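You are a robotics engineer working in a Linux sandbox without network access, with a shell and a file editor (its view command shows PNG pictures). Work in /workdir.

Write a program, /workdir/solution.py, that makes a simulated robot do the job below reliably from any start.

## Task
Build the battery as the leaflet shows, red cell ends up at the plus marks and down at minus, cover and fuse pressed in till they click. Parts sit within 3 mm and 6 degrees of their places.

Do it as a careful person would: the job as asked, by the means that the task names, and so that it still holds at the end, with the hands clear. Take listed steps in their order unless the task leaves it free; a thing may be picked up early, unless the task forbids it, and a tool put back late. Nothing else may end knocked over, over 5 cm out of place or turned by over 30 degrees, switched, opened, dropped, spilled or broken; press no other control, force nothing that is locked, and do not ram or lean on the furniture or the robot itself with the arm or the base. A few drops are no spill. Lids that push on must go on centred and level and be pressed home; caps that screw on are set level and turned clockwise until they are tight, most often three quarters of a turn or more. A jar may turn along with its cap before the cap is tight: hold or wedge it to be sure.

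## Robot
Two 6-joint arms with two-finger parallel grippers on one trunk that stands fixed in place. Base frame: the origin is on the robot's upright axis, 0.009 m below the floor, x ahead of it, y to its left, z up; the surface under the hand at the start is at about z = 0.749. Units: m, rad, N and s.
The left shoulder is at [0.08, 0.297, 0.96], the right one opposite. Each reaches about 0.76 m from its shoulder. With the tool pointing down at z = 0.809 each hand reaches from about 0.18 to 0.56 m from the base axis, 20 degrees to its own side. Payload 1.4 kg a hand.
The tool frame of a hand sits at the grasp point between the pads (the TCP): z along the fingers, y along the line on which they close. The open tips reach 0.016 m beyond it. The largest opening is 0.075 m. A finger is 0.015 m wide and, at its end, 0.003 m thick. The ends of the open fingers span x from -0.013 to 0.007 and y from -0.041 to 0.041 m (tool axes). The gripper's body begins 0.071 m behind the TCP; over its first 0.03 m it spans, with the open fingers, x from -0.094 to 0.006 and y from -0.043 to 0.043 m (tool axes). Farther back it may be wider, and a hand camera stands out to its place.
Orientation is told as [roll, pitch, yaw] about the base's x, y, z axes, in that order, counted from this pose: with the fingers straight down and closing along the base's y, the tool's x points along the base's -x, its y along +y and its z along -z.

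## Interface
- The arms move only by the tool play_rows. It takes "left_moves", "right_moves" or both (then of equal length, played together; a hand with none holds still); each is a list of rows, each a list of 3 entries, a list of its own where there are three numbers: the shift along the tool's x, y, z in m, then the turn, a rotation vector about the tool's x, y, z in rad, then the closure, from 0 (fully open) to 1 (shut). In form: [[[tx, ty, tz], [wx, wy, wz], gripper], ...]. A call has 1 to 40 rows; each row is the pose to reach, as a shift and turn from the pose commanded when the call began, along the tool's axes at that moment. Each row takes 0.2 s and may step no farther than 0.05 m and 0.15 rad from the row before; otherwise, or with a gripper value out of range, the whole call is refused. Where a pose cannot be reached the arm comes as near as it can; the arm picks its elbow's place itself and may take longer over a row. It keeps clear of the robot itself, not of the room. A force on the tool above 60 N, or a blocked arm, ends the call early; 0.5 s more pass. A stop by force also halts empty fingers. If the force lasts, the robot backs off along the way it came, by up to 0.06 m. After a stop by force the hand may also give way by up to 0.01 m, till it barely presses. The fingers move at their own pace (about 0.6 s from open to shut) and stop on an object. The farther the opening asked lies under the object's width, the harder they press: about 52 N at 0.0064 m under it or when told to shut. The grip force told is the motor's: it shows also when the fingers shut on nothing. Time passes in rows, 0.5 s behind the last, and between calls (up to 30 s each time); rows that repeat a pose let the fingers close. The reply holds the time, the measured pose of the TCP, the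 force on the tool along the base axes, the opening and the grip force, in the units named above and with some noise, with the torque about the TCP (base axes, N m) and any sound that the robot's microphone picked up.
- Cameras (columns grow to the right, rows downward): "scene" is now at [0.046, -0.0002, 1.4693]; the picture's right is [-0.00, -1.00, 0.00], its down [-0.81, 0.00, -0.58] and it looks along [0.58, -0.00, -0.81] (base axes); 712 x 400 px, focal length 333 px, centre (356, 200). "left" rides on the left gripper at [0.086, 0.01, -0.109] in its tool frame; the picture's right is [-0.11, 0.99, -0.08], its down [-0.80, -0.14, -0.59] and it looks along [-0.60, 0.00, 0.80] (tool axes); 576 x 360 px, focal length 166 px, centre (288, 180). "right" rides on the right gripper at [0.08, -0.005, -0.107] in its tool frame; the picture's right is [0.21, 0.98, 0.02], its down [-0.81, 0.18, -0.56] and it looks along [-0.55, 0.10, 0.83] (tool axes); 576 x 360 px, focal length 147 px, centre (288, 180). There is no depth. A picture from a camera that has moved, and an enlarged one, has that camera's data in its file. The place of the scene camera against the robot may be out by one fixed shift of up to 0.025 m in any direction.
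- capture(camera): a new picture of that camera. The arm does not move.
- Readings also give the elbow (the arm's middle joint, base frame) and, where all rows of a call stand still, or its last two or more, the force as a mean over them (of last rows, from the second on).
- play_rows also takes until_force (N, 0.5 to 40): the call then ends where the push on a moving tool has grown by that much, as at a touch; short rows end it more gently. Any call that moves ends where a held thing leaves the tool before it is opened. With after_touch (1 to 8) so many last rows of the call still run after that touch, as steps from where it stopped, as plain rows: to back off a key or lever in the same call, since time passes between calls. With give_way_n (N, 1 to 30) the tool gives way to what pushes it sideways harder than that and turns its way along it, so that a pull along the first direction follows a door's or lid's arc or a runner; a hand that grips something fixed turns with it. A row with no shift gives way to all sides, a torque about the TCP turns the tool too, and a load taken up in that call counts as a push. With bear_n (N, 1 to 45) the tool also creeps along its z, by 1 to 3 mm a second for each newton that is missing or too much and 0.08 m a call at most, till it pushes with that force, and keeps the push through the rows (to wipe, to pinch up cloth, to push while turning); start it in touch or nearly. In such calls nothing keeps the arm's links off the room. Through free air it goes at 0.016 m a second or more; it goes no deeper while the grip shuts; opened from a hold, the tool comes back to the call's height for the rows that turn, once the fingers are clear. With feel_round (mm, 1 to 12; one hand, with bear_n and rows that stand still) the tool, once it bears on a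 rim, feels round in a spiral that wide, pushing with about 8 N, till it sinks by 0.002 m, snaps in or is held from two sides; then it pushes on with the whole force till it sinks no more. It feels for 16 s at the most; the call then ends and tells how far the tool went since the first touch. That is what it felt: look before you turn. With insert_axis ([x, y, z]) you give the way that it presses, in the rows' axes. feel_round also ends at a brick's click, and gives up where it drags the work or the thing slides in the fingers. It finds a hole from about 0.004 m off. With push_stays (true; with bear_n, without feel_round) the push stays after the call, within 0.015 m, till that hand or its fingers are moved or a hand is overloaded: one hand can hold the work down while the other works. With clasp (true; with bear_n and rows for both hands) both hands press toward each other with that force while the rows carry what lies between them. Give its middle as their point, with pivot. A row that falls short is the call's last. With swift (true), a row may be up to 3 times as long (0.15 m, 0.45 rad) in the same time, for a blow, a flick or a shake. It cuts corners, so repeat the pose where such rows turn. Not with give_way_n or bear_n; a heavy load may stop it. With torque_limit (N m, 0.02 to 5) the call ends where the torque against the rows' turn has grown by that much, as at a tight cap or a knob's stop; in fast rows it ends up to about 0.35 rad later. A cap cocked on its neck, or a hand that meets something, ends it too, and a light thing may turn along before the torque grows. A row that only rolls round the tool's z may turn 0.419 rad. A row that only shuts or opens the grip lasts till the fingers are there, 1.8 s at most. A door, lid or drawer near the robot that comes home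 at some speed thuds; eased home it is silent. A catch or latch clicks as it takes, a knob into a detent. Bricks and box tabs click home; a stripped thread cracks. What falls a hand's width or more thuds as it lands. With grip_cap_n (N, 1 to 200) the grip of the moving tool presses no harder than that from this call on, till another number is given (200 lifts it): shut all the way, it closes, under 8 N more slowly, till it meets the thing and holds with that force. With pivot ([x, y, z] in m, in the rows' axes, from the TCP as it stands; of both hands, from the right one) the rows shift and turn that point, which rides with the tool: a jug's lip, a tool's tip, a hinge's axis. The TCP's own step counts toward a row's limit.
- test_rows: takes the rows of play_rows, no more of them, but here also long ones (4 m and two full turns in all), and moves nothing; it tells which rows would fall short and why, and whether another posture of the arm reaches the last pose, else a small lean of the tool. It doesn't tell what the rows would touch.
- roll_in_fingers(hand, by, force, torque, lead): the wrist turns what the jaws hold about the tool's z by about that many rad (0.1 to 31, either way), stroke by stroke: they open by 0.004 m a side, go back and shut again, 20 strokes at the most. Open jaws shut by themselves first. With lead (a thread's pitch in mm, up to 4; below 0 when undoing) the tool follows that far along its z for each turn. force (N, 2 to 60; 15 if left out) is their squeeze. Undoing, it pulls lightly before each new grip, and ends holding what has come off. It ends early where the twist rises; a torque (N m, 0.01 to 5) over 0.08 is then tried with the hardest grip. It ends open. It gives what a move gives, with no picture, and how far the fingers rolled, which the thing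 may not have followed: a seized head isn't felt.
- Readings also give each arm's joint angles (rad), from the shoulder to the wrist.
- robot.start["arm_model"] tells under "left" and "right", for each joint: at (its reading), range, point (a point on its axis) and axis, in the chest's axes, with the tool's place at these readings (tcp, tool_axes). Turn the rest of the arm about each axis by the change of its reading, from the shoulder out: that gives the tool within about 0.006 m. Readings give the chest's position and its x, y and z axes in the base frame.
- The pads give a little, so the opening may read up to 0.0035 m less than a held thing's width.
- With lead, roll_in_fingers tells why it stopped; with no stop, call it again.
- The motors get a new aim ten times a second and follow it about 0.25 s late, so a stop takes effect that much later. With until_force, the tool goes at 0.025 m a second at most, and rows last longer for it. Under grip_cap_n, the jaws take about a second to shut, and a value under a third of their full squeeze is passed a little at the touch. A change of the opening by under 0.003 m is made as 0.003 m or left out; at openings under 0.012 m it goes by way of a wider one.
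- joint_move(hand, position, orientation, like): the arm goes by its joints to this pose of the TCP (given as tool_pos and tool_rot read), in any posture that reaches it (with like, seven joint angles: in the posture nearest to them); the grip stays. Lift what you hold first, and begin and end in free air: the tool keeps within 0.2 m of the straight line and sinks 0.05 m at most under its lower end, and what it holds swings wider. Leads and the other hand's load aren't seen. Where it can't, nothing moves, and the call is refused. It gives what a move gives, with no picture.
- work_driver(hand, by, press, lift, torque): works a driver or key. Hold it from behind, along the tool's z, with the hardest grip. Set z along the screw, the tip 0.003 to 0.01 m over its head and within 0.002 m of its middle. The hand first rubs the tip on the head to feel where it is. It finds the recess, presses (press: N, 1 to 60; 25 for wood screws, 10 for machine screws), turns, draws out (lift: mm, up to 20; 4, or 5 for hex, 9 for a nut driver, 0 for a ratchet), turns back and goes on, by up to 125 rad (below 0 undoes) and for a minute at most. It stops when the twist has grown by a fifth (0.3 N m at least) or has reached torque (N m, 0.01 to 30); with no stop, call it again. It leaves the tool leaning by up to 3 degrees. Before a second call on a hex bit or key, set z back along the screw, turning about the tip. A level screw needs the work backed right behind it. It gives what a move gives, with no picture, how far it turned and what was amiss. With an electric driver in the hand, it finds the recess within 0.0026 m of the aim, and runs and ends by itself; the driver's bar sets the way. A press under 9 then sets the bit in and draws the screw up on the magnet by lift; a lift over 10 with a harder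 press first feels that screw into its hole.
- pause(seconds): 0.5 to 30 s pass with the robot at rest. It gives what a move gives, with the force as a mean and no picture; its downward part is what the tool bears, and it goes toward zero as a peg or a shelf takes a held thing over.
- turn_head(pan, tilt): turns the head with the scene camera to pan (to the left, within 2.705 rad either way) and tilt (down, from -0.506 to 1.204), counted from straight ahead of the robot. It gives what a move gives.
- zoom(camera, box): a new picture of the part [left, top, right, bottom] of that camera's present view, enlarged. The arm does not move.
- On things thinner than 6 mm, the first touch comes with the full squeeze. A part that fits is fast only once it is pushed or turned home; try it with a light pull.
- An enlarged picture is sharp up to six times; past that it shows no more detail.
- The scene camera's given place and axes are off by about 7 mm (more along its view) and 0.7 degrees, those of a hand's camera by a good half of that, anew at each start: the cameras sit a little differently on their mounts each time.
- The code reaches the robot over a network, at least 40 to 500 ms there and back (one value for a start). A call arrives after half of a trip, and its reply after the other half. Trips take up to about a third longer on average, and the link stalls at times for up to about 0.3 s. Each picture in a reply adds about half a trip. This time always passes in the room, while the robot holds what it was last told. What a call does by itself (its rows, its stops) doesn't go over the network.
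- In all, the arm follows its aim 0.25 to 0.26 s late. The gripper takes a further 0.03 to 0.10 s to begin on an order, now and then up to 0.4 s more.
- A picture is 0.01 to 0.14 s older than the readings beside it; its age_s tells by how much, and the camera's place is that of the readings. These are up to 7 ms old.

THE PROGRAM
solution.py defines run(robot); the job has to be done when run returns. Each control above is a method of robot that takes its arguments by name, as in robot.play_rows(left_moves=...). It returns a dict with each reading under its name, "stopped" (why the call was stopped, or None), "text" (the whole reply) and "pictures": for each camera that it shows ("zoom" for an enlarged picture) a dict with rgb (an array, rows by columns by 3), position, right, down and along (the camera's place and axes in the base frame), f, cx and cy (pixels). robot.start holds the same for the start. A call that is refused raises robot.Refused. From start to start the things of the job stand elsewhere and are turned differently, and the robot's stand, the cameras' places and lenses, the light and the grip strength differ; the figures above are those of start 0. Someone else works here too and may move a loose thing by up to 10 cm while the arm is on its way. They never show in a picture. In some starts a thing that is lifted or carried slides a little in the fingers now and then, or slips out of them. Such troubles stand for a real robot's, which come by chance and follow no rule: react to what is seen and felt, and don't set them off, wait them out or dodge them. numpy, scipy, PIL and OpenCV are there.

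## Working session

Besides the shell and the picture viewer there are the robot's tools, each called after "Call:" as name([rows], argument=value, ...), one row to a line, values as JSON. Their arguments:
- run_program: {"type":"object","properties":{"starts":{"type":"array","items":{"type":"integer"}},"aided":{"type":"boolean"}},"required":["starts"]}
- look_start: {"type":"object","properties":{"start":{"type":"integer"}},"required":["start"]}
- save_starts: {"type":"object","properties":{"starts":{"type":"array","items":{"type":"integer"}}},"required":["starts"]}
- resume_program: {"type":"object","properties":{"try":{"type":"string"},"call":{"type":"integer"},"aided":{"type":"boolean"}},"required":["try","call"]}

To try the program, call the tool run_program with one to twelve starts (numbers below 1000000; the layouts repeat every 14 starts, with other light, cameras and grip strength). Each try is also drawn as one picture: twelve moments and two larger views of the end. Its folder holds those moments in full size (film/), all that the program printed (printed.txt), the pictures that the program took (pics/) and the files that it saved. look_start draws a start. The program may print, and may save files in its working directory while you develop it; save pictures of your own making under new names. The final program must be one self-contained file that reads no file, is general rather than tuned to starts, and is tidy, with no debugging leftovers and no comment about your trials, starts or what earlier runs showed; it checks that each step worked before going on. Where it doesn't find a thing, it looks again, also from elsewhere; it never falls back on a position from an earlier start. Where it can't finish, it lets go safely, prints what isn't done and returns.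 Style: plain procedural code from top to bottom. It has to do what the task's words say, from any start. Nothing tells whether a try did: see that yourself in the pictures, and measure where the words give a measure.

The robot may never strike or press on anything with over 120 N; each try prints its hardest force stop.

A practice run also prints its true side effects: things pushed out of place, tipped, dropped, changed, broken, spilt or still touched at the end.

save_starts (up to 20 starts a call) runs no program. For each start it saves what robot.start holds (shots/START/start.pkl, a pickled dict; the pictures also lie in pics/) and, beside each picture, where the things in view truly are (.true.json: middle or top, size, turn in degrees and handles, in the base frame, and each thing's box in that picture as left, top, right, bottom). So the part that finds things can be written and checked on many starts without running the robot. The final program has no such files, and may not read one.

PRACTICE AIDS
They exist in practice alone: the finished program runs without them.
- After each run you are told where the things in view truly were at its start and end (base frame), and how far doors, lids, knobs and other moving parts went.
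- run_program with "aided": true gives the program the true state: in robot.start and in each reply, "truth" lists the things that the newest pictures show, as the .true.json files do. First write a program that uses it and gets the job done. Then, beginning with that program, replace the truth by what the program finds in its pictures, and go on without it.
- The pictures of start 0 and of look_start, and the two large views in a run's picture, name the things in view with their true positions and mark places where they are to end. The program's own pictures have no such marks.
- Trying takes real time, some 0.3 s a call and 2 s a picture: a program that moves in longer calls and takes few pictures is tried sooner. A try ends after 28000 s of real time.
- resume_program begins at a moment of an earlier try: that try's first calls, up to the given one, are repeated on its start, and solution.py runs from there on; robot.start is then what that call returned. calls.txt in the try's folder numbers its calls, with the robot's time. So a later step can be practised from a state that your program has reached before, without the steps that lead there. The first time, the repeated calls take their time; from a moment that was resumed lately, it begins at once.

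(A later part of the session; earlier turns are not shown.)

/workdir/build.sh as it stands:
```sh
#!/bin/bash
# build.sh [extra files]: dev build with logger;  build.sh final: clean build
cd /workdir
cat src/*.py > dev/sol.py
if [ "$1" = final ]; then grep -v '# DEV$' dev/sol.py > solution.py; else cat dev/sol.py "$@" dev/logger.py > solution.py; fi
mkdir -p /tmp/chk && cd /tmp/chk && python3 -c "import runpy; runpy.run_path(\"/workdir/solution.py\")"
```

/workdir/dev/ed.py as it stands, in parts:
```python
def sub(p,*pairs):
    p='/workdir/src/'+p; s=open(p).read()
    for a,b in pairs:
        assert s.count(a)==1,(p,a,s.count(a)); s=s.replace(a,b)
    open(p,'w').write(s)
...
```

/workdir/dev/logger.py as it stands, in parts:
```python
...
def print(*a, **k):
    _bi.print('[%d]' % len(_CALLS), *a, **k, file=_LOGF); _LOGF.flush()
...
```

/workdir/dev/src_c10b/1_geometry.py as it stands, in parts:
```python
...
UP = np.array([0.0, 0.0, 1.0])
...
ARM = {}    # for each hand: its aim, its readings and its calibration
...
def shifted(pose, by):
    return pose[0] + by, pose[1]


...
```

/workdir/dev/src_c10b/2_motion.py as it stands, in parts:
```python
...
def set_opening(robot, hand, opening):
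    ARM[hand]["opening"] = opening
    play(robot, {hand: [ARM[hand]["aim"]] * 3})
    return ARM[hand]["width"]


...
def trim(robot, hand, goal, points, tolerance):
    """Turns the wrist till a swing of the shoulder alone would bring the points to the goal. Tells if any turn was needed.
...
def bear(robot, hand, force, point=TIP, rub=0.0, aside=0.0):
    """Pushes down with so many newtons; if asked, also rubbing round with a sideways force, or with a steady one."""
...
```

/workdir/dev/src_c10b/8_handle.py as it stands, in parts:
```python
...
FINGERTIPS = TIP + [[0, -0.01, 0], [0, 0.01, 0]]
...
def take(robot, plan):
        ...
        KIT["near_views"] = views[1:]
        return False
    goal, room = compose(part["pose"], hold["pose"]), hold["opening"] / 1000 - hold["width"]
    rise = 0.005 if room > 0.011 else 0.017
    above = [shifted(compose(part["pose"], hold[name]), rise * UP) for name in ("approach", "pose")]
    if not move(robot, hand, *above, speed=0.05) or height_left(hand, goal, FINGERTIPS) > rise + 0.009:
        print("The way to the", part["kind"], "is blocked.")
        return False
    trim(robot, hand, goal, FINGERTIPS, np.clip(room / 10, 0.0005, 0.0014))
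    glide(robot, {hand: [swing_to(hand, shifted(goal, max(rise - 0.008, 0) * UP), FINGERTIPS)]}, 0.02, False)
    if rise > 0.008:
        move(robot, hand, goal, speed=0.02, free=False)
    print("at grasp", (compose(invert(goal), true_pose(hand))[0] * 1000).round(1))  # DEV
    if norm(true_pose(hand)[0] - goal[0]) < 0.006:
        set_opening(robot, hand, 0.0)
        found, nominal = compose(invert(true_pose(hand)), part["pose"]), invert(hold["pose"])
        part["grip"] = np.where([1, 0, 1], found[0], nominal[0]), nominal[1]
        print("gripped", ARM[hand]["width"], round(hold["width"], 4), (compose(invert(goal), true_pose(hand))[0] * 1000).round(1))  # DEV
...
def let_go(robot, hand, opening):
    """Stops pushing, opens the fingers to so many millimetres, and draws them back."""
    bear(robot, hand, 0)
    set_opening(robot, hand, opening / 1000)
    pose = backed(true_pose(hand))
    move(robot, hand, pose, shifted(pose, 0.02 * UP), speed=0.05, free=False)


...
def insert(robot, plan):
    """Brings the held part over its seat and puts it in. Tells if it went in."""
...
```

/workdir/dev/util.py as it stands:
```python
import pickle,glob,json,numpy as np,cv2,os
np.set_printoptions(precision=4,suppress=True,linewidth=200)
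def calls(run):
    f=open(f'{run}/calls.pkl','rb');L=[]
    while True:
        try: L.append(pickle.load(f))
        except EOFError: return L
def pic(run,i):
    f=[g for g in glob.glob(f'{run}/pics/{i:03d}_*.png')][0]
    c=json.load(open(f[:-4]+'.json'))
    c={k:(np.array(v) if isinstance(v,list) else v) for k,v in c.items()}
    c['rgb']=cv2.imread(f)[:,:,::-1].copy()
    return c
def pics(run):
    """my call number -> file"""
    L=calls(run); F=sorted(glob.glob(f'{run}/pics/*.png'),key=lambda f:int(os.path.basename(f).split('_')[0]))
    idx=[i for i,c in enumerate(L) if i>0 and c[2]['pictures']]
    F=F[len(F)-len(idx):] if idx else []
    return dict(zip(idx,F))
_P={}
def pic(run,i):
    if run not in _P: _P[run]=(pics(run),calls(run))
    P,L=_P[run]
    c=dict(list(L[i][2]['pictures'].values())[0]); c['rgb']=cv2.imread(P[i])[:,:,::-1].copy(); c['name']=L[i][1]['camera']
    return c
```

```bash
cd /workdir; cat v.py; cat lg.sh; cat mres.py
```

```text
import sys; sys.path.insert(0,'/workdir/dev')
from util import *
import cv2,numpy as np
rows=[]
for a in sys.argv[1:]:
    run,ns=a.split(':')
    ims=[]
    for n in ns.split(','):
        im=cv2.imread(f'/workdir/runs/{run}/fit{int(n[1:]):03d}.jpg') if n[0]=='f' else pic('/workdir/runs/'+run,int(n))['rgb'][:,:,::-1]
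        ims.append(np.pad(im,((0,400-im.shape[0]),(0,0),(0,0))))
    rows.append(np.hstack(ims))
W=max(i.shape[1] for i in rows)
cv2.imwrite('/workdir/a.png',np.vstack([np.pad(i,((0,0),(0,W-i.shape[1]),(0,0))) for i in rows]))
#!/bin/bash
# lg.sh RUN from to [exclude regex]
awk -F'[][]' -v a=$2 -v b=$3 '$2>=a && $2<=b' /workdir/runs/$1/log.txt | grep -v "${4:-glide\|trim}" | sed 's/  */ /g' | cut -c1-170
"""mres.py RUN:STATE:'statements' ... one resume program for several moments"""
import sys,subprocess
sys.path.insert(0,'/workdir/dev')
from util import *
out="\ndef run(robot):\n    D = {}\n"
for i,a in enumerate(sys.argv[1:]):
    run,n,code=a.split(':',2);n=int(n)
    r=[c[2] for c in calls('/workdir/runs/'+run)[:n+1] if 'clock' in c[2]][-1]
    out+=f"    def f{i}():\n        dev_load('/workdir/runs/{run}/state{n:03d}.pkl')\n"+"".join(f"        {l}\n" for l in code.split('\n'))+f"    D[{r['clock']}] = f{i}\n"
    print(run,n,r['clock'])
out+="    print(robot.start.get('clock'))\n    D[min(D, key=lambda c: abs(c - robot.start['clock']))]()\n"
open('/workdir/dev/resume.py','w').write(out)
subprocess.run(['/workdir/build.sh','/workdir/dev/resume.py'])
```

```bash
cd /workdir && ./lg.sh 045_start164 398 423 XXXX; python3 - <<'E'
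import sys; sys.path.insert(0,'/workdir/dev')
from util import *
C=calls('/workdir/runs/045_start164')
for i in range(408,421):
    c=C[i]
    r=c[2]
    print(i,c[0],{k:r.get(k) for k in ('clock','right_tool_pos','right_tool_rot','right_wrist_force','right_width','right_gripper_force','heard','stopped')})
E
```

```text
[398] glide right [-2. 3. 2. -4. -1. 0.] [ 0.6 -0.2 -1.4] [-1. -1. 1. -1. 0. 1.] [2.3 3. 0.2] 0.0175
[401] slid [0. 0. 2.] 0.0
[401] fit cell s40/66 s203/292 l49/56 l261/305 r42/79 r146/220 moved [-0.9 0.3 1.1] [-0.5 -0.8 0.1] grip change [0.5 0.2 1.1] [ 4. 5. 3. -1. -2. -2.]
[402] glide right [ 4. 2. -1. -2. 4. -1.] [ 0.2 0.9 -0.5] [ 1. 1. 1. -1. 1. -1.] [-0.1 0. 0.8] 0.0175
[405] slid [-0. 0. 0.] 0.0
[405] fit cell s46/68 s200/282 l17/29 l263/305 r45/82 r139/208 moved [ 0.1 -0.3 0. ] [-0.6 0.3 0.1] grip change [ 0.1 -0.2 -0.2] [-1. 3. -3. 5. 1. 3.]
[405] trim right 2.92 [-6.8 -8.1 0. ] [ 663.1 585.3 1511.6 933.7 26.4 108.7]
[406] trim right 1.43 [-3.4 -3.9 0. ] [ 661.7 581.7 1514.3 928.1 20.1 109.9]
[407] trim right 0.84 [ 3.1 3.1 -0. ] [ 659.9 583.8 1510.4 925.9 11.4 109.1]
[408] trim right 2.01 [-5.8 -3.6 0. ] [ 659.1 583.4 1511.1 933.1 15.5 108.4]
[409] trim right 0.81 [ 3.1 0. -0. ] [ 657.4 583.6 1511.2 925. 8.3 108.6]
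[410] trim right 0.91 [-3.1 -0. 0. ] [ 657.5 583.6 1511.1 930.3 9.8 108.8]
[411] trim right 0.92 [ 3.1 -3.1 0. ] [ 656.4 582.3 1511.9 924.8 10.5 109.5]
[413] glide right [ 2. -5. 3. -4. 3. 0.] [0.5 0.6 1.2] [0. 1. 0. 0. 0. 0.] [-1.8 -1.5 1. ] 0.0173
[413] entering [ 1.5 -0.1 0.7]
[414] glide right [-3. 3. -2. 1. -6. -1.] [ 0.3 -0. -0.5] [ 1. -1. 1. -1. 1. 0.] [ 3.4 2.1 -0.3] 0.0173
[414] lowered 2 [ 0.1 -0.3 -12.6] 0.013
[414] let go True 0.0173
[417] glide right [ 0. 8. -13. 9. 13. -6.] [ 2.3 -1.1 0.3] [ 0. -1. -1. 1. 0. 0.] [-0.3 0.1 -1.6] 0.0324
[418] glide right [ 6. -4. 0. 32. -1. 10.] [-4.7 7.2 -0.4] [-1. -1. 1. 1. -1. -1.] [ 2.4 -1.4 2.3] 0.0324
[421] fit cell s41/60 s225/315 l14/46 l234/301 r18/47 r215/280 moved [-4.6 -0.2 4.6] [ 1.1 -2.1 -0.1] [ 2. -6. 2. 1. 3. 2.]
[421] guesses [ 0.56 0.51 -0.02 -0.4 -0.16]
[421] fit cell s58/81 s225/309 l22/60 l234/290 r32/62 r213/272 moved [-8.6 0.3 4.5] [ 0.6 5.7 10.2] [ 3. -7. 5. -2. 1. 1.]
[421] SEATED cell [ 8.4 0.5 -4.4] [ 5.7 -0. ]
[421] The cell is not in its seat.
[421] STATE 8
408 play_rows {'clock': 616.4, 'right_tool_pos': [0.3682, -0.0585, 0.866], 'right_tool_rot': [-0.003, -0.115, 0.55], 'right_wrist_force': [-0.5, 0.2, -0.7], 'right_width': 0.0175, 'right_gripper_force': 55.2, 'heard': None, 'stopped': None}
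409 play_rows {'clock': 617.8, 'right_tool_pos': [0.3694, -0.0569, 0.8658], 'right_tool_rot': [0.005, -0.122, 0.548], 'right_wrist_force': [-0.4, 0.0, -1.1], 'right_width': 0.0173, 'right_gripper_force': 55.6, 'heard': None, 'stopped': None}
410 play_rows {'clock': 619.2, 'right_tool_pos': [0.3685, -0.0578, 0.8659], 'right_tool_rot': [0.003, -0.117, 0.548], 'right_wrist_force': [0.6, 0.3, -1.3], 'right_width': 0.0173, 'right_gripper_force': 55.0, 'heard': None, 'stopped': None}
411 play_rows {'clock': 620.6, 'right_tool_pos': [0.3698, -0.0575, 0.8661], 'right_tool_rot': [0.003, -0.123, 0.546], 'right_wrist_force': [0.1, -0.7, -0.3], 'right_width': 0.0173, 'right_gripper_force': 54.6, 'heard': None, 'stopped': None}
412 play_rows {'clock': 622.0, 'right_tool_pos': [0.368, -0.0573, 0.866], 'right_tool_rot': [0.011, -0.117, 0.546], 'right_wrist_force': [0.8, 0.3, -1.1], 'right_width': 0.0173, 'right_gripper_force': 55.2, 'heard': None, 'stopped': None}
413 play_rows {'clock': 624.4, 'right_tool_pos': [0.3659, -0.0587, 0.8553], 'right_tool_rot': [0.005, -0.092, 0.548], 'right_wrist_force': [-1.8, -1.5, 1.0], 'right_width': 0.0173, 'right_gripper_force': 55.4, 'heard': None, 'stopped': None}
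414 play_rows {'clock': 626.4, 'right_tool_pos': [0.3655, -0.0578, 0.8466], 'right_tool_rot': [-0.011, -0.11, 0.557], 'right_wrist_force': [3.4, 2.1, -0.3], 'right_width': 0.0173, 'right_gripper_force': 54.6, 'heard': None, 'stopped': None}
415 play_rows {'clock': 627.9, 'right_tool_pos': [0.3654, -0.0586, 0.8458], 'right_tool_rot': [-0.011, -0.107, 0.555], 'right_wrist_force': [0.3, 0.1, -1.1], 'right_width': 0.0173, 'right_gripper_force': 55.2, 'heard': None, 'stopped': None}
416 play_rows {'clock': 630.5, 'right_tool_pos': [0.3667, -0.0596, 0.8463], 'right_tool_rot': [-0.016, -0.11, 0.558], 'right_wrist_force': [0.7, -1.5, 2.2], 'right_width': 0.0286, 'right_gripper_force': 0.0, 'heard': None, 'stopped': None}
417 play_rows {'clock': 632.9, 'right_tool_pos': [0.3692, -0.0609, 0.8788], 'right_tool_rot': [-0.03, -0.108, 0.564], 'right_wrist_force': [-0.3, 0.1, -1.6], 'right_width': 0.0324, 'right_gripper_force': 0.1, 'heard': None, 'stopped': None}
418 play_rows {'clock': 637.4, 'right_tool_pos': [0.3012, -0.4496, 0.997], 'right_tool_rot': [-0.107, -0.622, 0.714], 'right_wrist_force': [2.4, -1.4, 2.3], 'right_width': 0.0324, 'right_gripper_force': 0.0, 'heard': None, 'stopped': None}
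419 zoom {'clock': None, 'right_tool_pos': None, 'right_tool_rot': None, 'right_wrist_force': None, 'right_width': None, 'right_gripper_force': None, 'heard': None, 'stopped': None}
420 zoom {'clock': None, 'right_tool_pos': None, 'right_tool_rot': None, 'right_wrist_force': None, 'right_width': None, 'right_gripper_force': None, 'heard': None, 'stopped': None}
```

```bash
cd /workdir && cat > dev/t_open.py <<'E'
import sys,glob; sys.path.insert(0,'/workdir/dev')
from util import *
import numpy as np
n=0
for d in sorted(glob.glob('/workdir/runs/0[34][0-9]_start*')):
    try: C=calls(d)
    except Exception as e: continue
    for i,c in enumerate(C):
        if c[0]!='play_rows': continue
        for h in ('left','right'):
            m=c[1].get(h+'_moves')
            if m and len(m)==3 and np.abs(np.array([r[0] for r in m])).max()<1e-6:
                prev=[x[2] for x in C[:i] if h+'_width' in x[2]][-1] if i else None
                want=(1-m[0][2])*.075
                if prev and want>prev[h+'_width']+.003:
                    n+=1
                    if c[2][h+'_width']<want-.001: print(d[-12:],i,h,round(want,4),prev[h+'_width'],c[2][h+'_width'],round(c[2]['clock']-prev['clock'],1))
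print(n)
E
python3 dev/t_open.py; cat dev/util.py | head -30
```

```text
036_start126 434 right 0.033 0.0175 0.0291 1.4
045_start164 416 right 0.032 0.0173 0.0286 2.6
959
import pickle,glob,json,numpy as np,cv2,os
np.set_printoptions(precision=4,suppress=True,linewidth=200)
def calls(run):
    f=open(f'{run}/calls.pkl','rb');L=[]
    while True:
        try: L.append(pickle.load(f))
        except EOFError: return L
def pic(run,i):
    f=[g for g in glob.glob(f'{run}/pics/{i:03d}_*.png')][0]
    c=json.load(open(f[:-4]+'.json'))
    c={k:(np.array(v) if isinstance(v,list) else v) for k,v in c.items()}
    c['rgb']=cv2.imread(f)[:,:,::-1].copy()
    return c
def pics(run):
    """my call number -> file"""
    L=calls(run); F=sorted(glob.glob(f'{run}/pics/*.png'),key=lambda f:int(os.path.basename(f).split('_')[0]))
    idx=[i for i,c in enumerate(L) if i>0 and c[2]['pictures']]
    F=F[len(F)-len(idx):] if idx else []
    return dict(zip(idx,F))
_P={}
def pic(run,i):
    if run not in _P: _P[run]=(pics(run),calls(run))
    P,L=_P[run]
    c=dict(list(L[i][2]['pictures'].values())[0]); c['rgb']=cv2.imread(P[i])[:,:,::-1].copy(); c['name']=L[i][1]['camera']
    return c
```

```bash
cd /workdir && ./lg.sh 045_start163 488 560 glide | head -90
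```

```text
[488] fit contact board s181/231 s198/263 l58/206 l278/335 r146/227 r203/267 moved [-0.7 0.6 0. ] [-0.6 1.8 -0.5] [ 6. -2. 8. -10. 5. 3.]
[488] SEATED contact board [-0.7 0.5 0. ] [1.8 0.5]
[488] STATE 12
[491] PLAN cover right 14.4 False 0 38 0.071 [ 50. 122. 26.] [ 58. 160. 26.]
[494] fit cover s67/98 s77/95 r104/124 r7/13 moved [ 1.7 -0.4 -0.4] [-0.1 0.8 -0. ] [-3. -2. 3. -1. -5. -1.]
[495] trim right 5.87 [-24. -6.8 -0. ] [ 611.5 1117.3 722.3 1094.4 -490.9 -1102.9]
[496] trim right 1.66 [ 3.9 -6.6 0. ] [ 609.1 1116.4 716.8 1070.4 -498.4 -1104.5]
[497] trim right 1.35 [-0. -7.4 0. ] [ 608.2 1117.8 714.8 1075.9 -500.7 -1105.1]
[498] trim right 0.41 [-0. -3.1 0. ] [ 608.2 1116.1 717.7 1073.8 -505.8 -1105.5]
[500] at grasp [ -9.1 -2.9 -13. ]
[500] The cover was not gripped.
[504] STATE 12
[507] PLAN cover right 14.9 False 0 27 0.071 [ 50. 122. 26.] [-100. -127. 26.]
[510] fit cover s91/110 s75/94 r140/147 r6/35 moved [ 1.5 -0. -1.1] [ 0.2 -0.2 -0.6] [ -9. 1. 1. 0. -23. -5.]
[511] trim right 5.08 [-20.3 -12.4 -0. ] [ 581. 1116. 754.9 1220.2 -138.2 1956.1]
[512] trim right 2.07 [ -3.4 -11.3 -0. ] [ 578. 1114.8 753.2 1204. -148.9 1955.9]
[513] trim right 1.66 [ 5.4 -3.9 -0. ] [ 578. 1116. 751. 1196.8 -156.4 1955.3]
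[514] trim right 0.84 [-0. -4.5 -0. ] [ 577.2 1116.8 750.2 1203.6 -158. 1955.5]
[515] trim right 0.79 [ 0. -4. -0.] [ 576.5 1117. 749.5 1203. -160.9 1954.9]
[516] trim right 0.94 [ 0. -4.8 -0. ] [ 576.2 1117.3 749.3 1202.9 -160.9 1954.7]
[517] trim right 0.21 [ 0. -0. -0.] [ 575.8 1116.9 749.1 1203.6 -166.3 1954.3]
[519] at grasp [ 5. 3. -14.4]
[519] The cover was not gripped.
[523] STATE 12
[526] PLAN cover right 15.1 False 0 39 0.071 [ 50. 122. 26.] [ 58. 160. 26.]
[529] fit cover s75/99 s74/95 r115/118 r5/9 moved [ 1.3 -0.2 -0.6] [-0. 0. -0.2] [-4. -4. 8. -5. -4. -3.]
[530] trim right 5.4 [-24.3 -8. -0. ] [ 563.1 1007.1 983.7 866.2 -652.1 -1107.5]
[531] trim right 2.17 [-9.7 -6. -0. ] [ 559.9 1006.3 983.6 851. -664.7 -1110.8]
[532] trim right 1.69 [-7.6 -0. -0. ] [ 559.1 1005.9 984.4 847.9 -672.5 -1109.6]
[533] trim right 1.42 [-6.3 -4.4 -0. ] [ 558.6 1008.1 979.9 850.5 -670.5 -1110.2]
[534] trim right 1.3 [-5.9 -3.1 -0. ] [ 558.2 1006.4 984.2 846. -674.2 -1109.3]
[535] trim right 1.16 [-3.1 4.7 -0. ] [ 557.7 1007.7 980.4 846.6 -682.4 -1110.6]
[536] trim right 0.66 [-0. 3.4 -0. ] [ 558. 1007. 982. 842.9 -680.2 -1110.2]
[538] at grasp [-10.6 -1.6 -8.3]
[538] The cover was not gripped.
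[542] STATE 12
[545] PLAN cover right 15.4 False 0 38 0.071 [ 50. 122. 26.] [ 58. 160. 26.]
[548] fit cover s75/96 s78/95 r118/125 r7/13 moved [ 1.7 0. -0.5] [ 0.1 0.9 -0.2] [-2. -3. 5. -2. -7. -1.]
[549] trim right 6.06 [-23.4 6. -0. ] [ 614.6 1115.8 716.5 1095.5 -491.6 -1099.1]
[550] trim right 1.07 [ 3.1 -5. -0. ] [ 613.6 1114.2 716.5 1069.6 -483.5 -1099.2]
[551] trim right 1.59 [-4.8 -6.7 -0. ] [ 612. 1115. 715.3 1077.4 -486.8 -1099.7]
[552] trim right 1.87 [ 6.2 -5.3 -0. ] [ 610.9 1112.8 718.9 1063.3 -491.3 -1098.9]
[553] trim right 0.64 [ 3.1 -3.1 -0. ] [ 610.9 1116.7 715.7 1070.6 -493.7 -1100.1]
[555] at grasp [ -9.1 -3.3 -10.8]
[555] The cover was not gripped.
[559] STATE 12
```

```bash
cd /workdir && ls runs/045_start163 | head -5; ls runs/045_start163/fit49* runs/045_start163/fit51*; python3 v.py 045_start163:f494 045_start163:f510 045_start163:f529; grep -h "PLAN cover\|at grasp\|fit cover" runs/045_start163/log.txt | awk -F'[][]' '$2>=490' | sed 's/  */ /g' | cut -c1-160; cat runs/045_start163/*.txt | grep -i "cover" | grep -v "^\[" | head
```

```text
calls.pkl
calls.txt
case098.pkl
case107.pkl
case111.pkl
runs/045_start163/fit494.jpg
runs/045_start163/fit510.jpg
[491] PLAN cover right 14.4 False 0 38 0.071 [ 50. 122. 26.] [ 58. 160. 26.]
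[494] fit cover s67/98 s77/95 r104/124 r7/13 moved [ 1.7 -0.4 -0.4] [-0.1 0.8 -0. ] [-3. -2. 3. -1. -5. -1.]
[500] at grasp [ -9.1 -2.9 -13. ]
[507] PLAN cover right 14.9 False 0 27 0.071 [ 50. 122. 26.] [-100. -127. 26.]
[510] fit cover s91/110 s75/94 r140/147 r6/35 moved [ 1.5 -0. -1.1] [ 0.2 -0.2 -0.6] [ -9. 1. 1. 0. -23. -5.]
[519] at grasp [ 5. 3. -14.4]
[526] PLAN cover right 15.1 False 0 39 0.071 [ 50. 122. 26.] [ 58. 160. 26.]
[529] fit cover s75/99 s74/95 r115/118 r5/9 moved [ 1.3 -0.2 -0.6] [-0. 0. -0.2] [-4. -4. 8. -5. -4. -3.]
[538] at grasp [-10.6 -1.6 -8.3]
[545] PLAN cover right 15.4 False 0 38 0.071 [ 50. 122. 26.] [ 58. 160. 26.]
[548] fit cover s75/96 s78/95 r118/125 r7/13 moved [ 1.7 0. -0.5] [ 0.1 0.9 -0.2] [-2. -3. 5. -2. -7. -1.]
[555] at grasp [ -9.1 -3.3 -10.8]
[562] PLAN cover right 16.0 False 0 27 0.071 [ 50. 122. 26.] [-100. -127. 26.]
[565] fit cover s88/111 s74/94 r141/148 r9/37 moved [ 1.5 -0.2 -1. ] [-0. -0.2 -0.4] [ -6. 0. 0. 1. -14. -6.]
[572] at grasp [ 4.7 3.1 -15.1]
[579] PLAN cover right 16.1 False 0 39 0.071 [ 50. 122. 26.] [ 58. 160. 26.]
[582] fit cover s72/103 s76/95 r116/116 r6/9 moved [ 1.2 -0.2 -0.5] [ 0. -0.1 -0.2] [-5. -4. 6. -3. -3. -4.]
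[590] at grasp [-10.7 -2.6 -8.8]
[597] PLAN cover left 16.7 False 0 29 0.071 [ 50. 122. 26.] [ 92. 155. 26.]
[600] fit cover s75/103 s69/85 l113/142 l166/195 moved [ 0.7 -0.5 0.1] [-0.3 -0.5 0.4] [ 9. 10. -6. -5. 8. 6.]
[605] at grasp [ -4.3 3. -12.7]
[612] PLAN cover left 16.5 False 0 29 0.071 [ 50. 122. 26.] [-117. -62. 26.]
[615] fit cover s72/105 s68/85 l119/138 l168/198 moved [ 0.8 -0.5 0.1] [-0. -0.5 -0.3] [ 9. 10. -5. -6. 7. 7.]
[621] at grasp [ -4.3 2.6 -12.6]
[628] PLAN cover left 16.8 False 0 30 0.071 [ 50. 122. 26.] [ 92. 155. 26.]
[631] fit cover s80/103 s75/92 l110/128 l223/250 moved [ 0.9 -0.5 0. ] [-0.4 -0.3 0.5] [ 5. -1. 3. -3. 1. 2.]
[637] at grasp [ -7.4 3.3 -12.9]
[644] PLAN cover left 17.3 False 0 31 0.071 [ 50. 122. 26.] [ 92. 155. 26.]
[647] fit cover s74/96 s77/94 l110/125 l255/300 moved [ 0.8 -0.3 0.1] [-0.4 -0.3 0.5] [ 3. -9. 12. -5. -4. -1.]
[655] at grasp [-10.2 1.9 -11.5]
[662] PLAN cover left 17.8 False 0 30 0.071 [ 50. 122. 26.] [ 92. 155. 26.]
[665] fit cover s77/102 s77/92 l116/134 l220/246 moved [ 0.8 -0.3 0.1] [-0.2 -0.2 0.5] [ 5. 1. 2. -3. 1. 2.]
[672] at grasp [ -6.4 2.7 -12.8]
[679] PLAN cover left 17.9 False 0 32 0.071 [ 50. 122. 26.] [ 92. 155. 26.]
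[682] fit cover s70/100 s67/88 l94/110 l254/318 moved [ 0.6 -0.2 0.6] [-0.2 -0.3 0.4] [ 4. -10. 15. -11. -5. -0.]
[690] at grasp [-12.1 2.8 -9.6]
```

View /workdir/a.png

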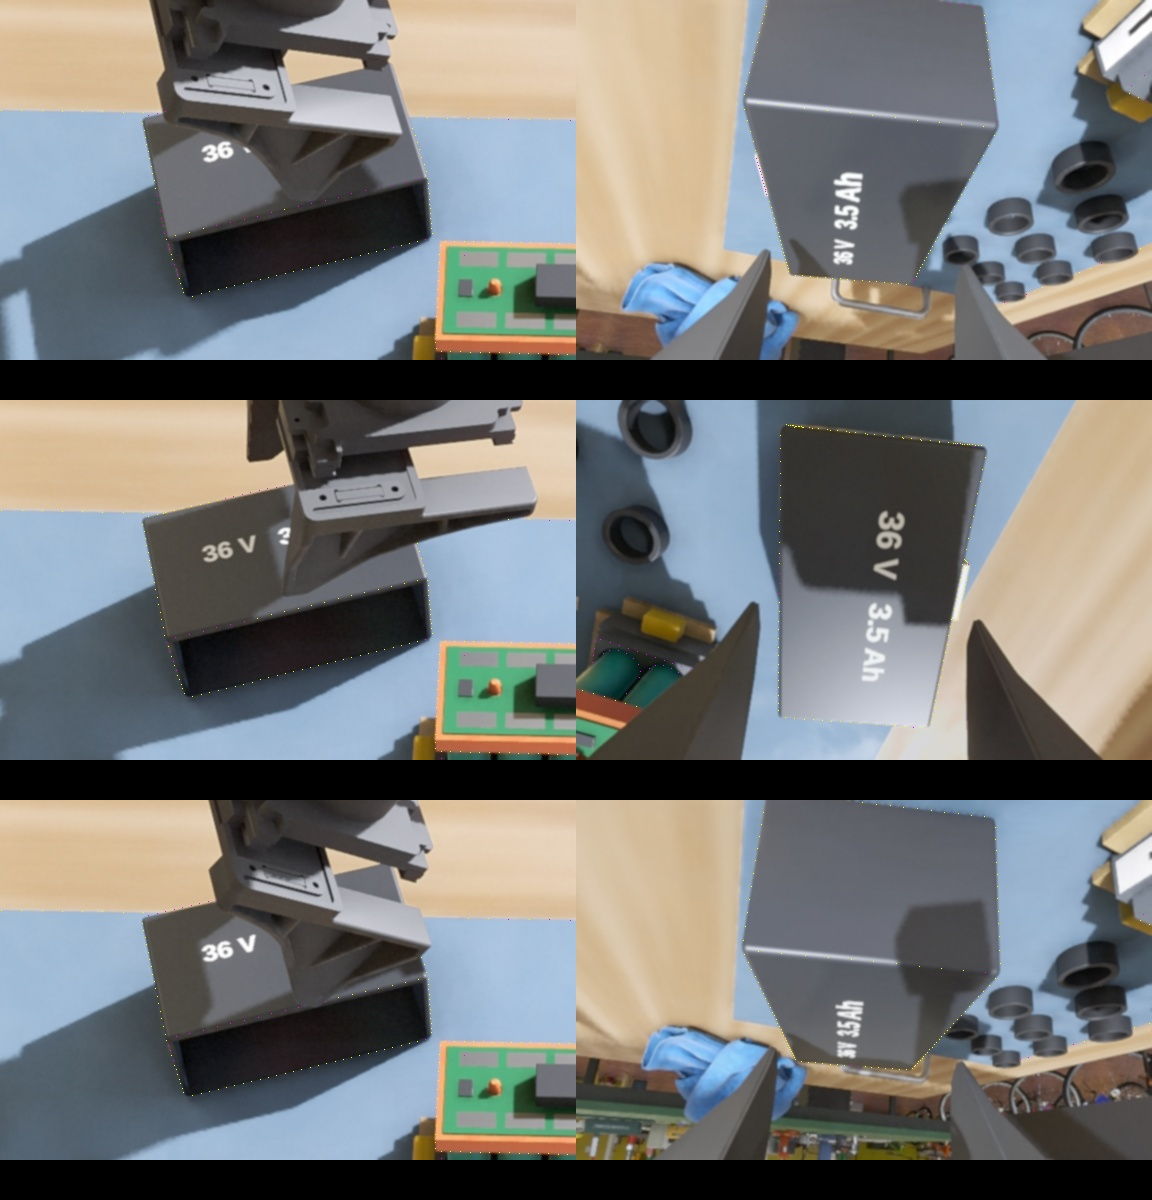

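```bash
cd /workdir && ./lg.sh 045_start163 497 501 XX; ./lg.sh 045_start163 517 519 XX;  ./lg.sh 045_start163 600 605 XX; for r in 029_start106 036_start135 041_start148 041_start149 045_start162; do echo $r; grep -h -A22 "PLAN cover.* 0.07[12]" runs/$r/log.txt | grep "PLAN\|fit cover\|at grasp\|gripped" | sed 's/  */ /g' | cut -c1-150 | head -8; done; python3 - <<'E'
import sys; sys.path.insert(0,'/workdir/dev')
from util import *
C=calls('/workdir/runs/045_start163')
for i in (498,499,500,501,517,518,519,520):
    c=C[i]
    r=c[2]
    print(i,c[0],[r.get(k) for k in ('right_tool_pos','right_tool_rot','right_wrist_force','right_torque','right_width')])
for i in (603,604,605,606):
    c=C[i]
    r=c[2]
    print(i,c[0],[r.get(k) for k in ('left_tool_pos','left_tool_rot','left_wrist_force','left_torque','left_width')])
E
```

```text
[497] trim right 1.35 [-0. -7.4 0. ] [ 608.2 1117.8 714.8 1075.9 -500.7 -1105.1]
[498] trim right 0.41 [-0. -3.1 0. ] [ 608.2 1116.1 717.7 1073.8 -505.8 -1105.5]
[499] glide right [ 0. -7. -6. 5. 1. -1.] [1.2 0.9 5.4] [0. 1. 0. 0. 0. 0.] [-1.3 -1.7 3.4] 0.0751
[500] glide right [ -4. -25. -8. 8. -13. 2.] [ 3. 1.9 15.8] [ 1. -1. 1. -1. 1. 1.] [4.1 1.1 2.9] 0.0751
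[500] at grasp [ -9.1 -2.9 -13. ]
[500] The cover was not gripped.
[517] trim right 0.21 [ 0. -0. -0.] [ 575.8 1116.9 749.1 1203.6 -166.3 1954.3]
[518] glide right [ 1. -12. 1. -1. 1. 0.] [1. 1.3 6. ] [0. 1. 0. 0. 0. 0.] [-1.7 -2.2 1.9] 0.0751
[519] glide right [ -2. -11. -32. 25. -16. 1.] [ 2.6 3.1 15. ] [ 1. 0. 1. -1. 1. 0.] [4.1 1.7 7.4] 0.0751
[519] at grasp [ 5. 3. -14.4]
[519] The cover was not gripped.
[600] fit cover s75/103 s69/85 l113/142 l166/195 moved [ 0.7 -0.5 0.1] [-0.3 -0.5 0.4] [ 9. 10. -6. -5. 8. 6.]
[601] glide left [-1. -3. 12. -2. -3. -1.] [-1.9 1.2 -1.4] [-1. 1. 1. -1. -1. -1.] [0.2 1.3 0.2] 0.0748
[601] trim left 7.73 [-28.8 -0. 0. ] [-567.1 1035.4 841.2 1239.4 80.6 836.2]
[602] trim left 1.6 [ 5.9 3.1 -0. ] [-565.8 1034.1 845.1 1200.1 82.6 837.1]
[603] trim left 0.47 [-3.1 -3.1 0. ] [-565.2 1033.8 847.3 1205.5 87.8 836.3]
[604] glide left [ -1. -10. 0. 1. -4. -1.] [ 1.1 -0.3 4.9] [0. 1. 0. 0. 0. 0.] [-2.2 2. 2.2] 0.0748
[605] glide left [ 1. -16. -23. 19. -0. -0.] [ 3.3 -1.4 13.1] [ 0. 1. 1. -1. 0. 0.] [-1.2 2.2 10.6] 0.0748
[605] at grasp [ -4.3 3. -12.7]
[605] The cover was not gripped.
029_start106
[505] PLAN cover left 12.9 False 0 29 0.071 [ 74. 190. 26.] [-100. -127. 26.]
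[508] fit cover s112/133 s32/50 l128/151 l0/0 moved [ 0.6 0.1 -0.4] [ 0.3 0.4 -0.3] [-3. 0. -4. 12. -4. -8.]
[514] at grasp [ 0.4 -0.3 1.2]
[515] gripped 0.0706 0.0714 [ 0.3 -0.4 1.2]
[520] fit cover s85/137 s34/40 r99/106 r43/71 l115/139 l218/260 moved [-0.2 -0.3 0.5] [-0.1 1.1 -0.5] grip change [ 0.1 -0.4 -1.2] [ 3. -4. 2. 3. 11. 
[528] PLAN cover right 6.1 True 0 22 0.027 [ -94. -127. 27.] [ 0. 0. 18.]
[531] fit cover s1/5 s6/10 r96/182 r89/118 moved [-1.7 -0.2 1.2] [1.7 0.9 0.4] [-0. 1. 3. -8. -8. -7.]
036_start135
[500] PLAN cover right 14.6 False 0 38 0.072 [ 49. 122. 26.] [ 58. 160. 27.]
[503] fit cover s59/95 s79/94 r123/129 r7/10 moved [ 1.3 0. -0.2] [ 0. 0.8 -0.4] [ 0. -4. 4. -2. 6. 2.]
[511] at grasp [-10.4 -2.5 -11.1]
[511] The cover was not gripped.
[518] PLAN cover right 15.2 False 0 27 0.072 [ 49. 122. 26.] [-100. -127. 27.]
[521] fit cover s94/107 s75/91 r112/143 r21/43 moved [ 1.2 -0.1 -1.5] [-0.1 -0.6 -0.5] [ 8. -9. 5. -0. 11. 9.]
[525] at grasp [ 0.7 1.1 -3.1]
[526] gripped 0.0706 0.0716 [ 0.7 1.5 -3.3]
041_start148
[475] PLAN cover left 12.8 False 0 28 0.072 [ 75. 190. 26.] [-100. -127. 27.]
[478] fit cover s120/155 s15/15 l124/149 l0/0 moved [ 0.2 0. -0.4] [ 0.2 0.1 -1.2] [-1. 2. -6. 10. -1. -7.]
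[488] at grasp [-0.1 -0.1 -1.7]
[489] gripped 0.0704 0.0715 [0.5 0.3 0.2]
[494] fit cover s87/136 s158/161 r102/107 r51/80 l103/125 l215/244 moved [-0.3 -0.5 0.7] [ 0.1 0.7 -0.8] grip change [-0.4 -0.3 1.3] [ 3. 1. -4. 7. 13
041_start149
[476] PLAN cover right 14.9 False 0 38 0.072 [ 49. 122. 26.] [ 58. 160. 26.]
[479] fit cover s79/94 s70/71 r97/119 r8/16 moved [ 0.8 -0.8 -0.8] [ 0.1 -0.9 -0.5] [ 1. -7. 3. 2. 11. 7.]
[485] at grasp [-1.1 -1.5 -2.8]
[486] gripped 0.0707 0.0716 [-1.1 -1.7 -2.8]
[491] fit cover s55/78 s42/42 l102/117 l130/176 r97/102 r1/2 moved [-0.6 -0.1 1.8] [-0.1 2.8 -0.5] grip change [-2.8 1.1 -0.9] [-4. -5. 0. 8. -3. 7.]
[499] PLAN cover right 6.9 True 0 21 0.027 [ 56. 161. 26.] [ 0. 0. 18.]
[502] fit cover s147/176 s80/101 r130/206 r31/53 moved [ 0.4 -0.3 -1. ] [-0.3 -0.3 0. ] [ -6. -1. 4. 2. -11. -7.]
045_start162
[495] PLAN cover left 12.9 False 0 29 0.071 [ 74. 190. 26.] [ 58. 100. 27.]
[498] fit cover s102/133 s13/17 l98/148 l0/0 moved [ 0.5 0.6 -0.5] [0.1 0.4 0. ] [-0. -7. -0. 12. 1. -7.]
[502] at grasp [ 0.9 -0.6 -0.3]
[503] gripped 0.0706 0.0713 [ 0.9 -0.7 -0.3]
[508] fit cover s91/119 s68/91 r74/112 r78/140 l98/130 l27/64 moved [ 1.8 -0.6 1.3] [ 0. 3.5 -1.2] grip change [-1.8 -2.1 4.8] [ 5. -2. 0. 10. -5. -4.
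[516] PLAN cover left 6.6 True 0 22 0.027 [54. 98. 26.] [ 0. 0. 18.]
[519] fit cover s112/152 s76/121 l167/206 l0/0 moved [ 0.8 0.2 -0.4] [0. 0.4 0.4] [ 6. -0. 2. 3. 4. -6.]
498 play_rows [[0.4813, 0.0496, 0.8336], [0.005, -0.553, 1.773], [-0.8, -0.9, 0.1], [-0.02, 0.0, -0.02], 0.0751]
499 play_rows [[0.4803, 0.049, 0.8286], [0.016, -0.548, 1.768], [-1.3, -1.7, 3.4], [-0.05, 0.12, 0.02], 0.0751]
500 play_rows [[0.4798, 0.0493, 0.83], [0.0, -0.55, 1.772], [4.1, 1.1, 2.9], [0.01, 0.18, 0.03], 0.0751]
501 play_rows [[0.48, 0.0493, 0.83], [0.002, -0.551, 1.772], [-3.0, -1.3, 0.8], [0.01, 0.05, 0.05], 0.0751]
517 play_rows [[0.4779, 0.0521, 0.8324], [0.005, 0.181, -1.372], [-0.4, 0.4, -0.5], [-0.06, -0.02, 0.02], 0.0751]
518 play_rows [[0.4769, 0.0521, 0.8292], [0.0, 0.178, -1.372], [-1.7, -2.2, 1.9], [-0.04, 0.08, 0.03], 0.0751]
519 play_rows [[0.4761, 0.053, 0.8293], [0.009, 0.174, -1.366], [4.1, 1.7, 7.4], [-0.11, 0.31, -0.01], 0.0751]
520 play_rows [[0.4765, 0.0532, 0.8304], [0.007, 0.18, -1.368], [-1.8, -1.5, 1.6], [0.0, 0.05, 0.0], 0.0751]
603 play_rows [[0.477, 0.0568, 0.8336], [-0.018, -0.102, -1.403], [2.5, -1.0, 0.4], [0.04, -0.03, 0.0], 0.0748]
604 play_rows [[0.4768, 0.0573, 0.8329], [-0.017, -0.097, -1.403], [-2.2, 2.0, 2.2], [0.02, 0.09, 0.01], 0.0748]
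605 play_rows [[0.4772, 0.0576, 0.8324], [-0.017, -0.097, -1.403], [-1.2, 2.2, 10.6], [-0.06, 0.34, -0.02], 0.0748]
606 play_rows [[0.4773, 0.0571, 0.8334], [-0.016, -0.099, -1.403], [-2.6, 2.1, 0.1], [-0.01, 0.04, -0.01], 0.0748]
```

```bash
cd /workdir && ./lg.sh 045_start165 615 660 | head -60; grep -h "pressed" runs/04[15]_*/log.txt runs/036_*/log.txt | awk '{print $3,$4}' | sort | uniq -c
```

```text
[620] fit fuse s35/44 s170/225 l12/51 l194/208 r37/47 r148/171 moved [-0.6 -0.1 3.4] [ 9.6 1.6 -2.9] [-6. 1. 1. 3. -5. -9.]
[620] SEATED fuse [-0.6 -0.1 3.3] [ 1.3 -9.7]
[623] fit fuse s38/46 s151/192 r36/46 r128/153 moved [-0.6 1.2 1.5] [ 3.2 0.1 -0.2] [ 3. -7. 2. 2. 2. 9.]
[628] press 5 [-0.1 0.6 -2. ] [0.6 0.2 2.8] 0.0088
[629] press 10 [-0.6 0.3 -1.5] [-0.1 0.2 4.9] 0.0088
[630] press 15 [-0.9 0.5 -0.7] [-0.3 -0.5 9.8] 0.0088
[631] press 20 [-0.7 0.1 0.1] [-1.4 -0.1 16.1] 0.0088
[632] press 25 [-0.8 0. 0.9] [-1. -0.6 21.3] 0.0088
[633] press 30 [0.3 0.6 2.2] [-1. -1.1 26.7] 0.0088
[634] press 35 [1.6 0.8 6.6] [-0.8 -0.8 30.3] 0.0088
[635] TEXT heard: snap
[635] A move was stopped: stopped in row 4 (right hand): the force on the tool passed its limit at 60 N (the readings are from after the stop); the commanded pose is now 
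[637] pressed 40 1 -1.0
[644] fit fuse s41/44 s183/223 l26/44 l185/199 r41/44 r148/170 moved [-0.4 0.2 0.5] [-0.5 1.3 -0.3] [ -9. 3. 0. 6. -6. -11.]
[644] SEATED fuse [-0.4 0.2 0.4] [1.3 0.5]
[644] STATE built
[652] slide [16. -1.9] [16. 0.1] [ 2. -0.] [ 2. -0.]
[653] slide [ 5.3 -0.2] [8.7 1.6] [ 3.3 -0.2] [3.3 0. ]
[654] slide [1.4 0.8] [1.6 2.4] [ 3.7 -0.2] [4. 0.1]
[655] slide [-2.5 2. ] [-2. 3.7] [ 3.8 -0.1] [4.1 0.3]
[656] slide [-2.8 2. ] [-1.9 3.7] [3.6 0.1] [3.9 0.6]
[657] slide [-1.8 1.2] [-1.7 3. ] [3.4 0.2] [3.8 0.9]
[658] slide [-0.5 0.8] [-2.6 2.3] [3.2 0.3] [3.7 1.2]
[659] slide [-0.9 -0.1] [0.2 1.3] [3.2 0.4] [3.4 1.4]
[660] slide [-0.1 -0.5] [-1.2 0.8] [3.1 0.4] [3.5 1.5]
      2 25 1
      3 30 1
      5 35 1
     12 40 1
     13 45 1
      7 50 1
      5 55 1
```

```bash
cd /workdir/dev && cat > x.py <<'E'
from ed import *
sub('8_handle.py',
("""    trim(robot, hand, goal, FINGERTIPS, np.clip(room / 10, 0.0005, 0.0014))
""","""    trim(robot, hand, shifted(goal, (rise - 0.005) * UP), FINGERTIPS, np.clip(room / 10, 0.0005, 0.0014))
"""),
('''    """Stops pushing, opens the fingers to so many millimetres, and draws them back."""
    bear(robot, hand, 0)
    set_opening(robot, hand, opening / 1000)
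''','''    """Stops pushing, opens the fingers to so many millimetres, or less if they jam between things, and draws them back."""
    bear(robot, hand, 0)
    held = ARM[hand]["width"]
    if set_opening(robot, hand, opening / 1000) < opening / 1000 - 0.0015:
        set_opening(robot, hand, max((held + ARM[hand]["width"]) / 2, held + 0.004))
'''))
E
python3 x.py; cd ..; ls runs/045_start164/state3* runs/045_start163/state4*; grep -n "PLAN" runs/045_start164/log.txt | sed -n 8,10p; python3 - <<'E'
import pickle
E
cat dev/logger.py | sed -n 1,200p | grep -n "def "
```

```text
runs/045_start163/state422.pkl
runs/045_start163/state452.pkl
runs/045_start163/state488.pkl
runs/045_start164/state321.pkl
runs/045_start164/state355.pkl
runs/045_start164/state387.pkl
356:[358] PLAN cell right 4.2 True 0.006 5 0.018 [ 22. 223.  32.] [-11. -44.  37.]
388:[390] PLAN cell right 3.4 True 0.013 23 0.018 [-21. 105.  32.] [-11.  22.  37.]
6:def print(*a, **k):
10:    def __init__(s, r):
12:    def _put(s, n, k, r):
16:    def __getattr__(s, n):
17:        def f(**k):
24:def run(robot):
31:def dev_fit(views, part, before, met, missed, holder, tag=''):
42:def dev_save(name):
44:def dev_load(path):
48:def close_views(robot, cameras, part, point, marks=()):
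```

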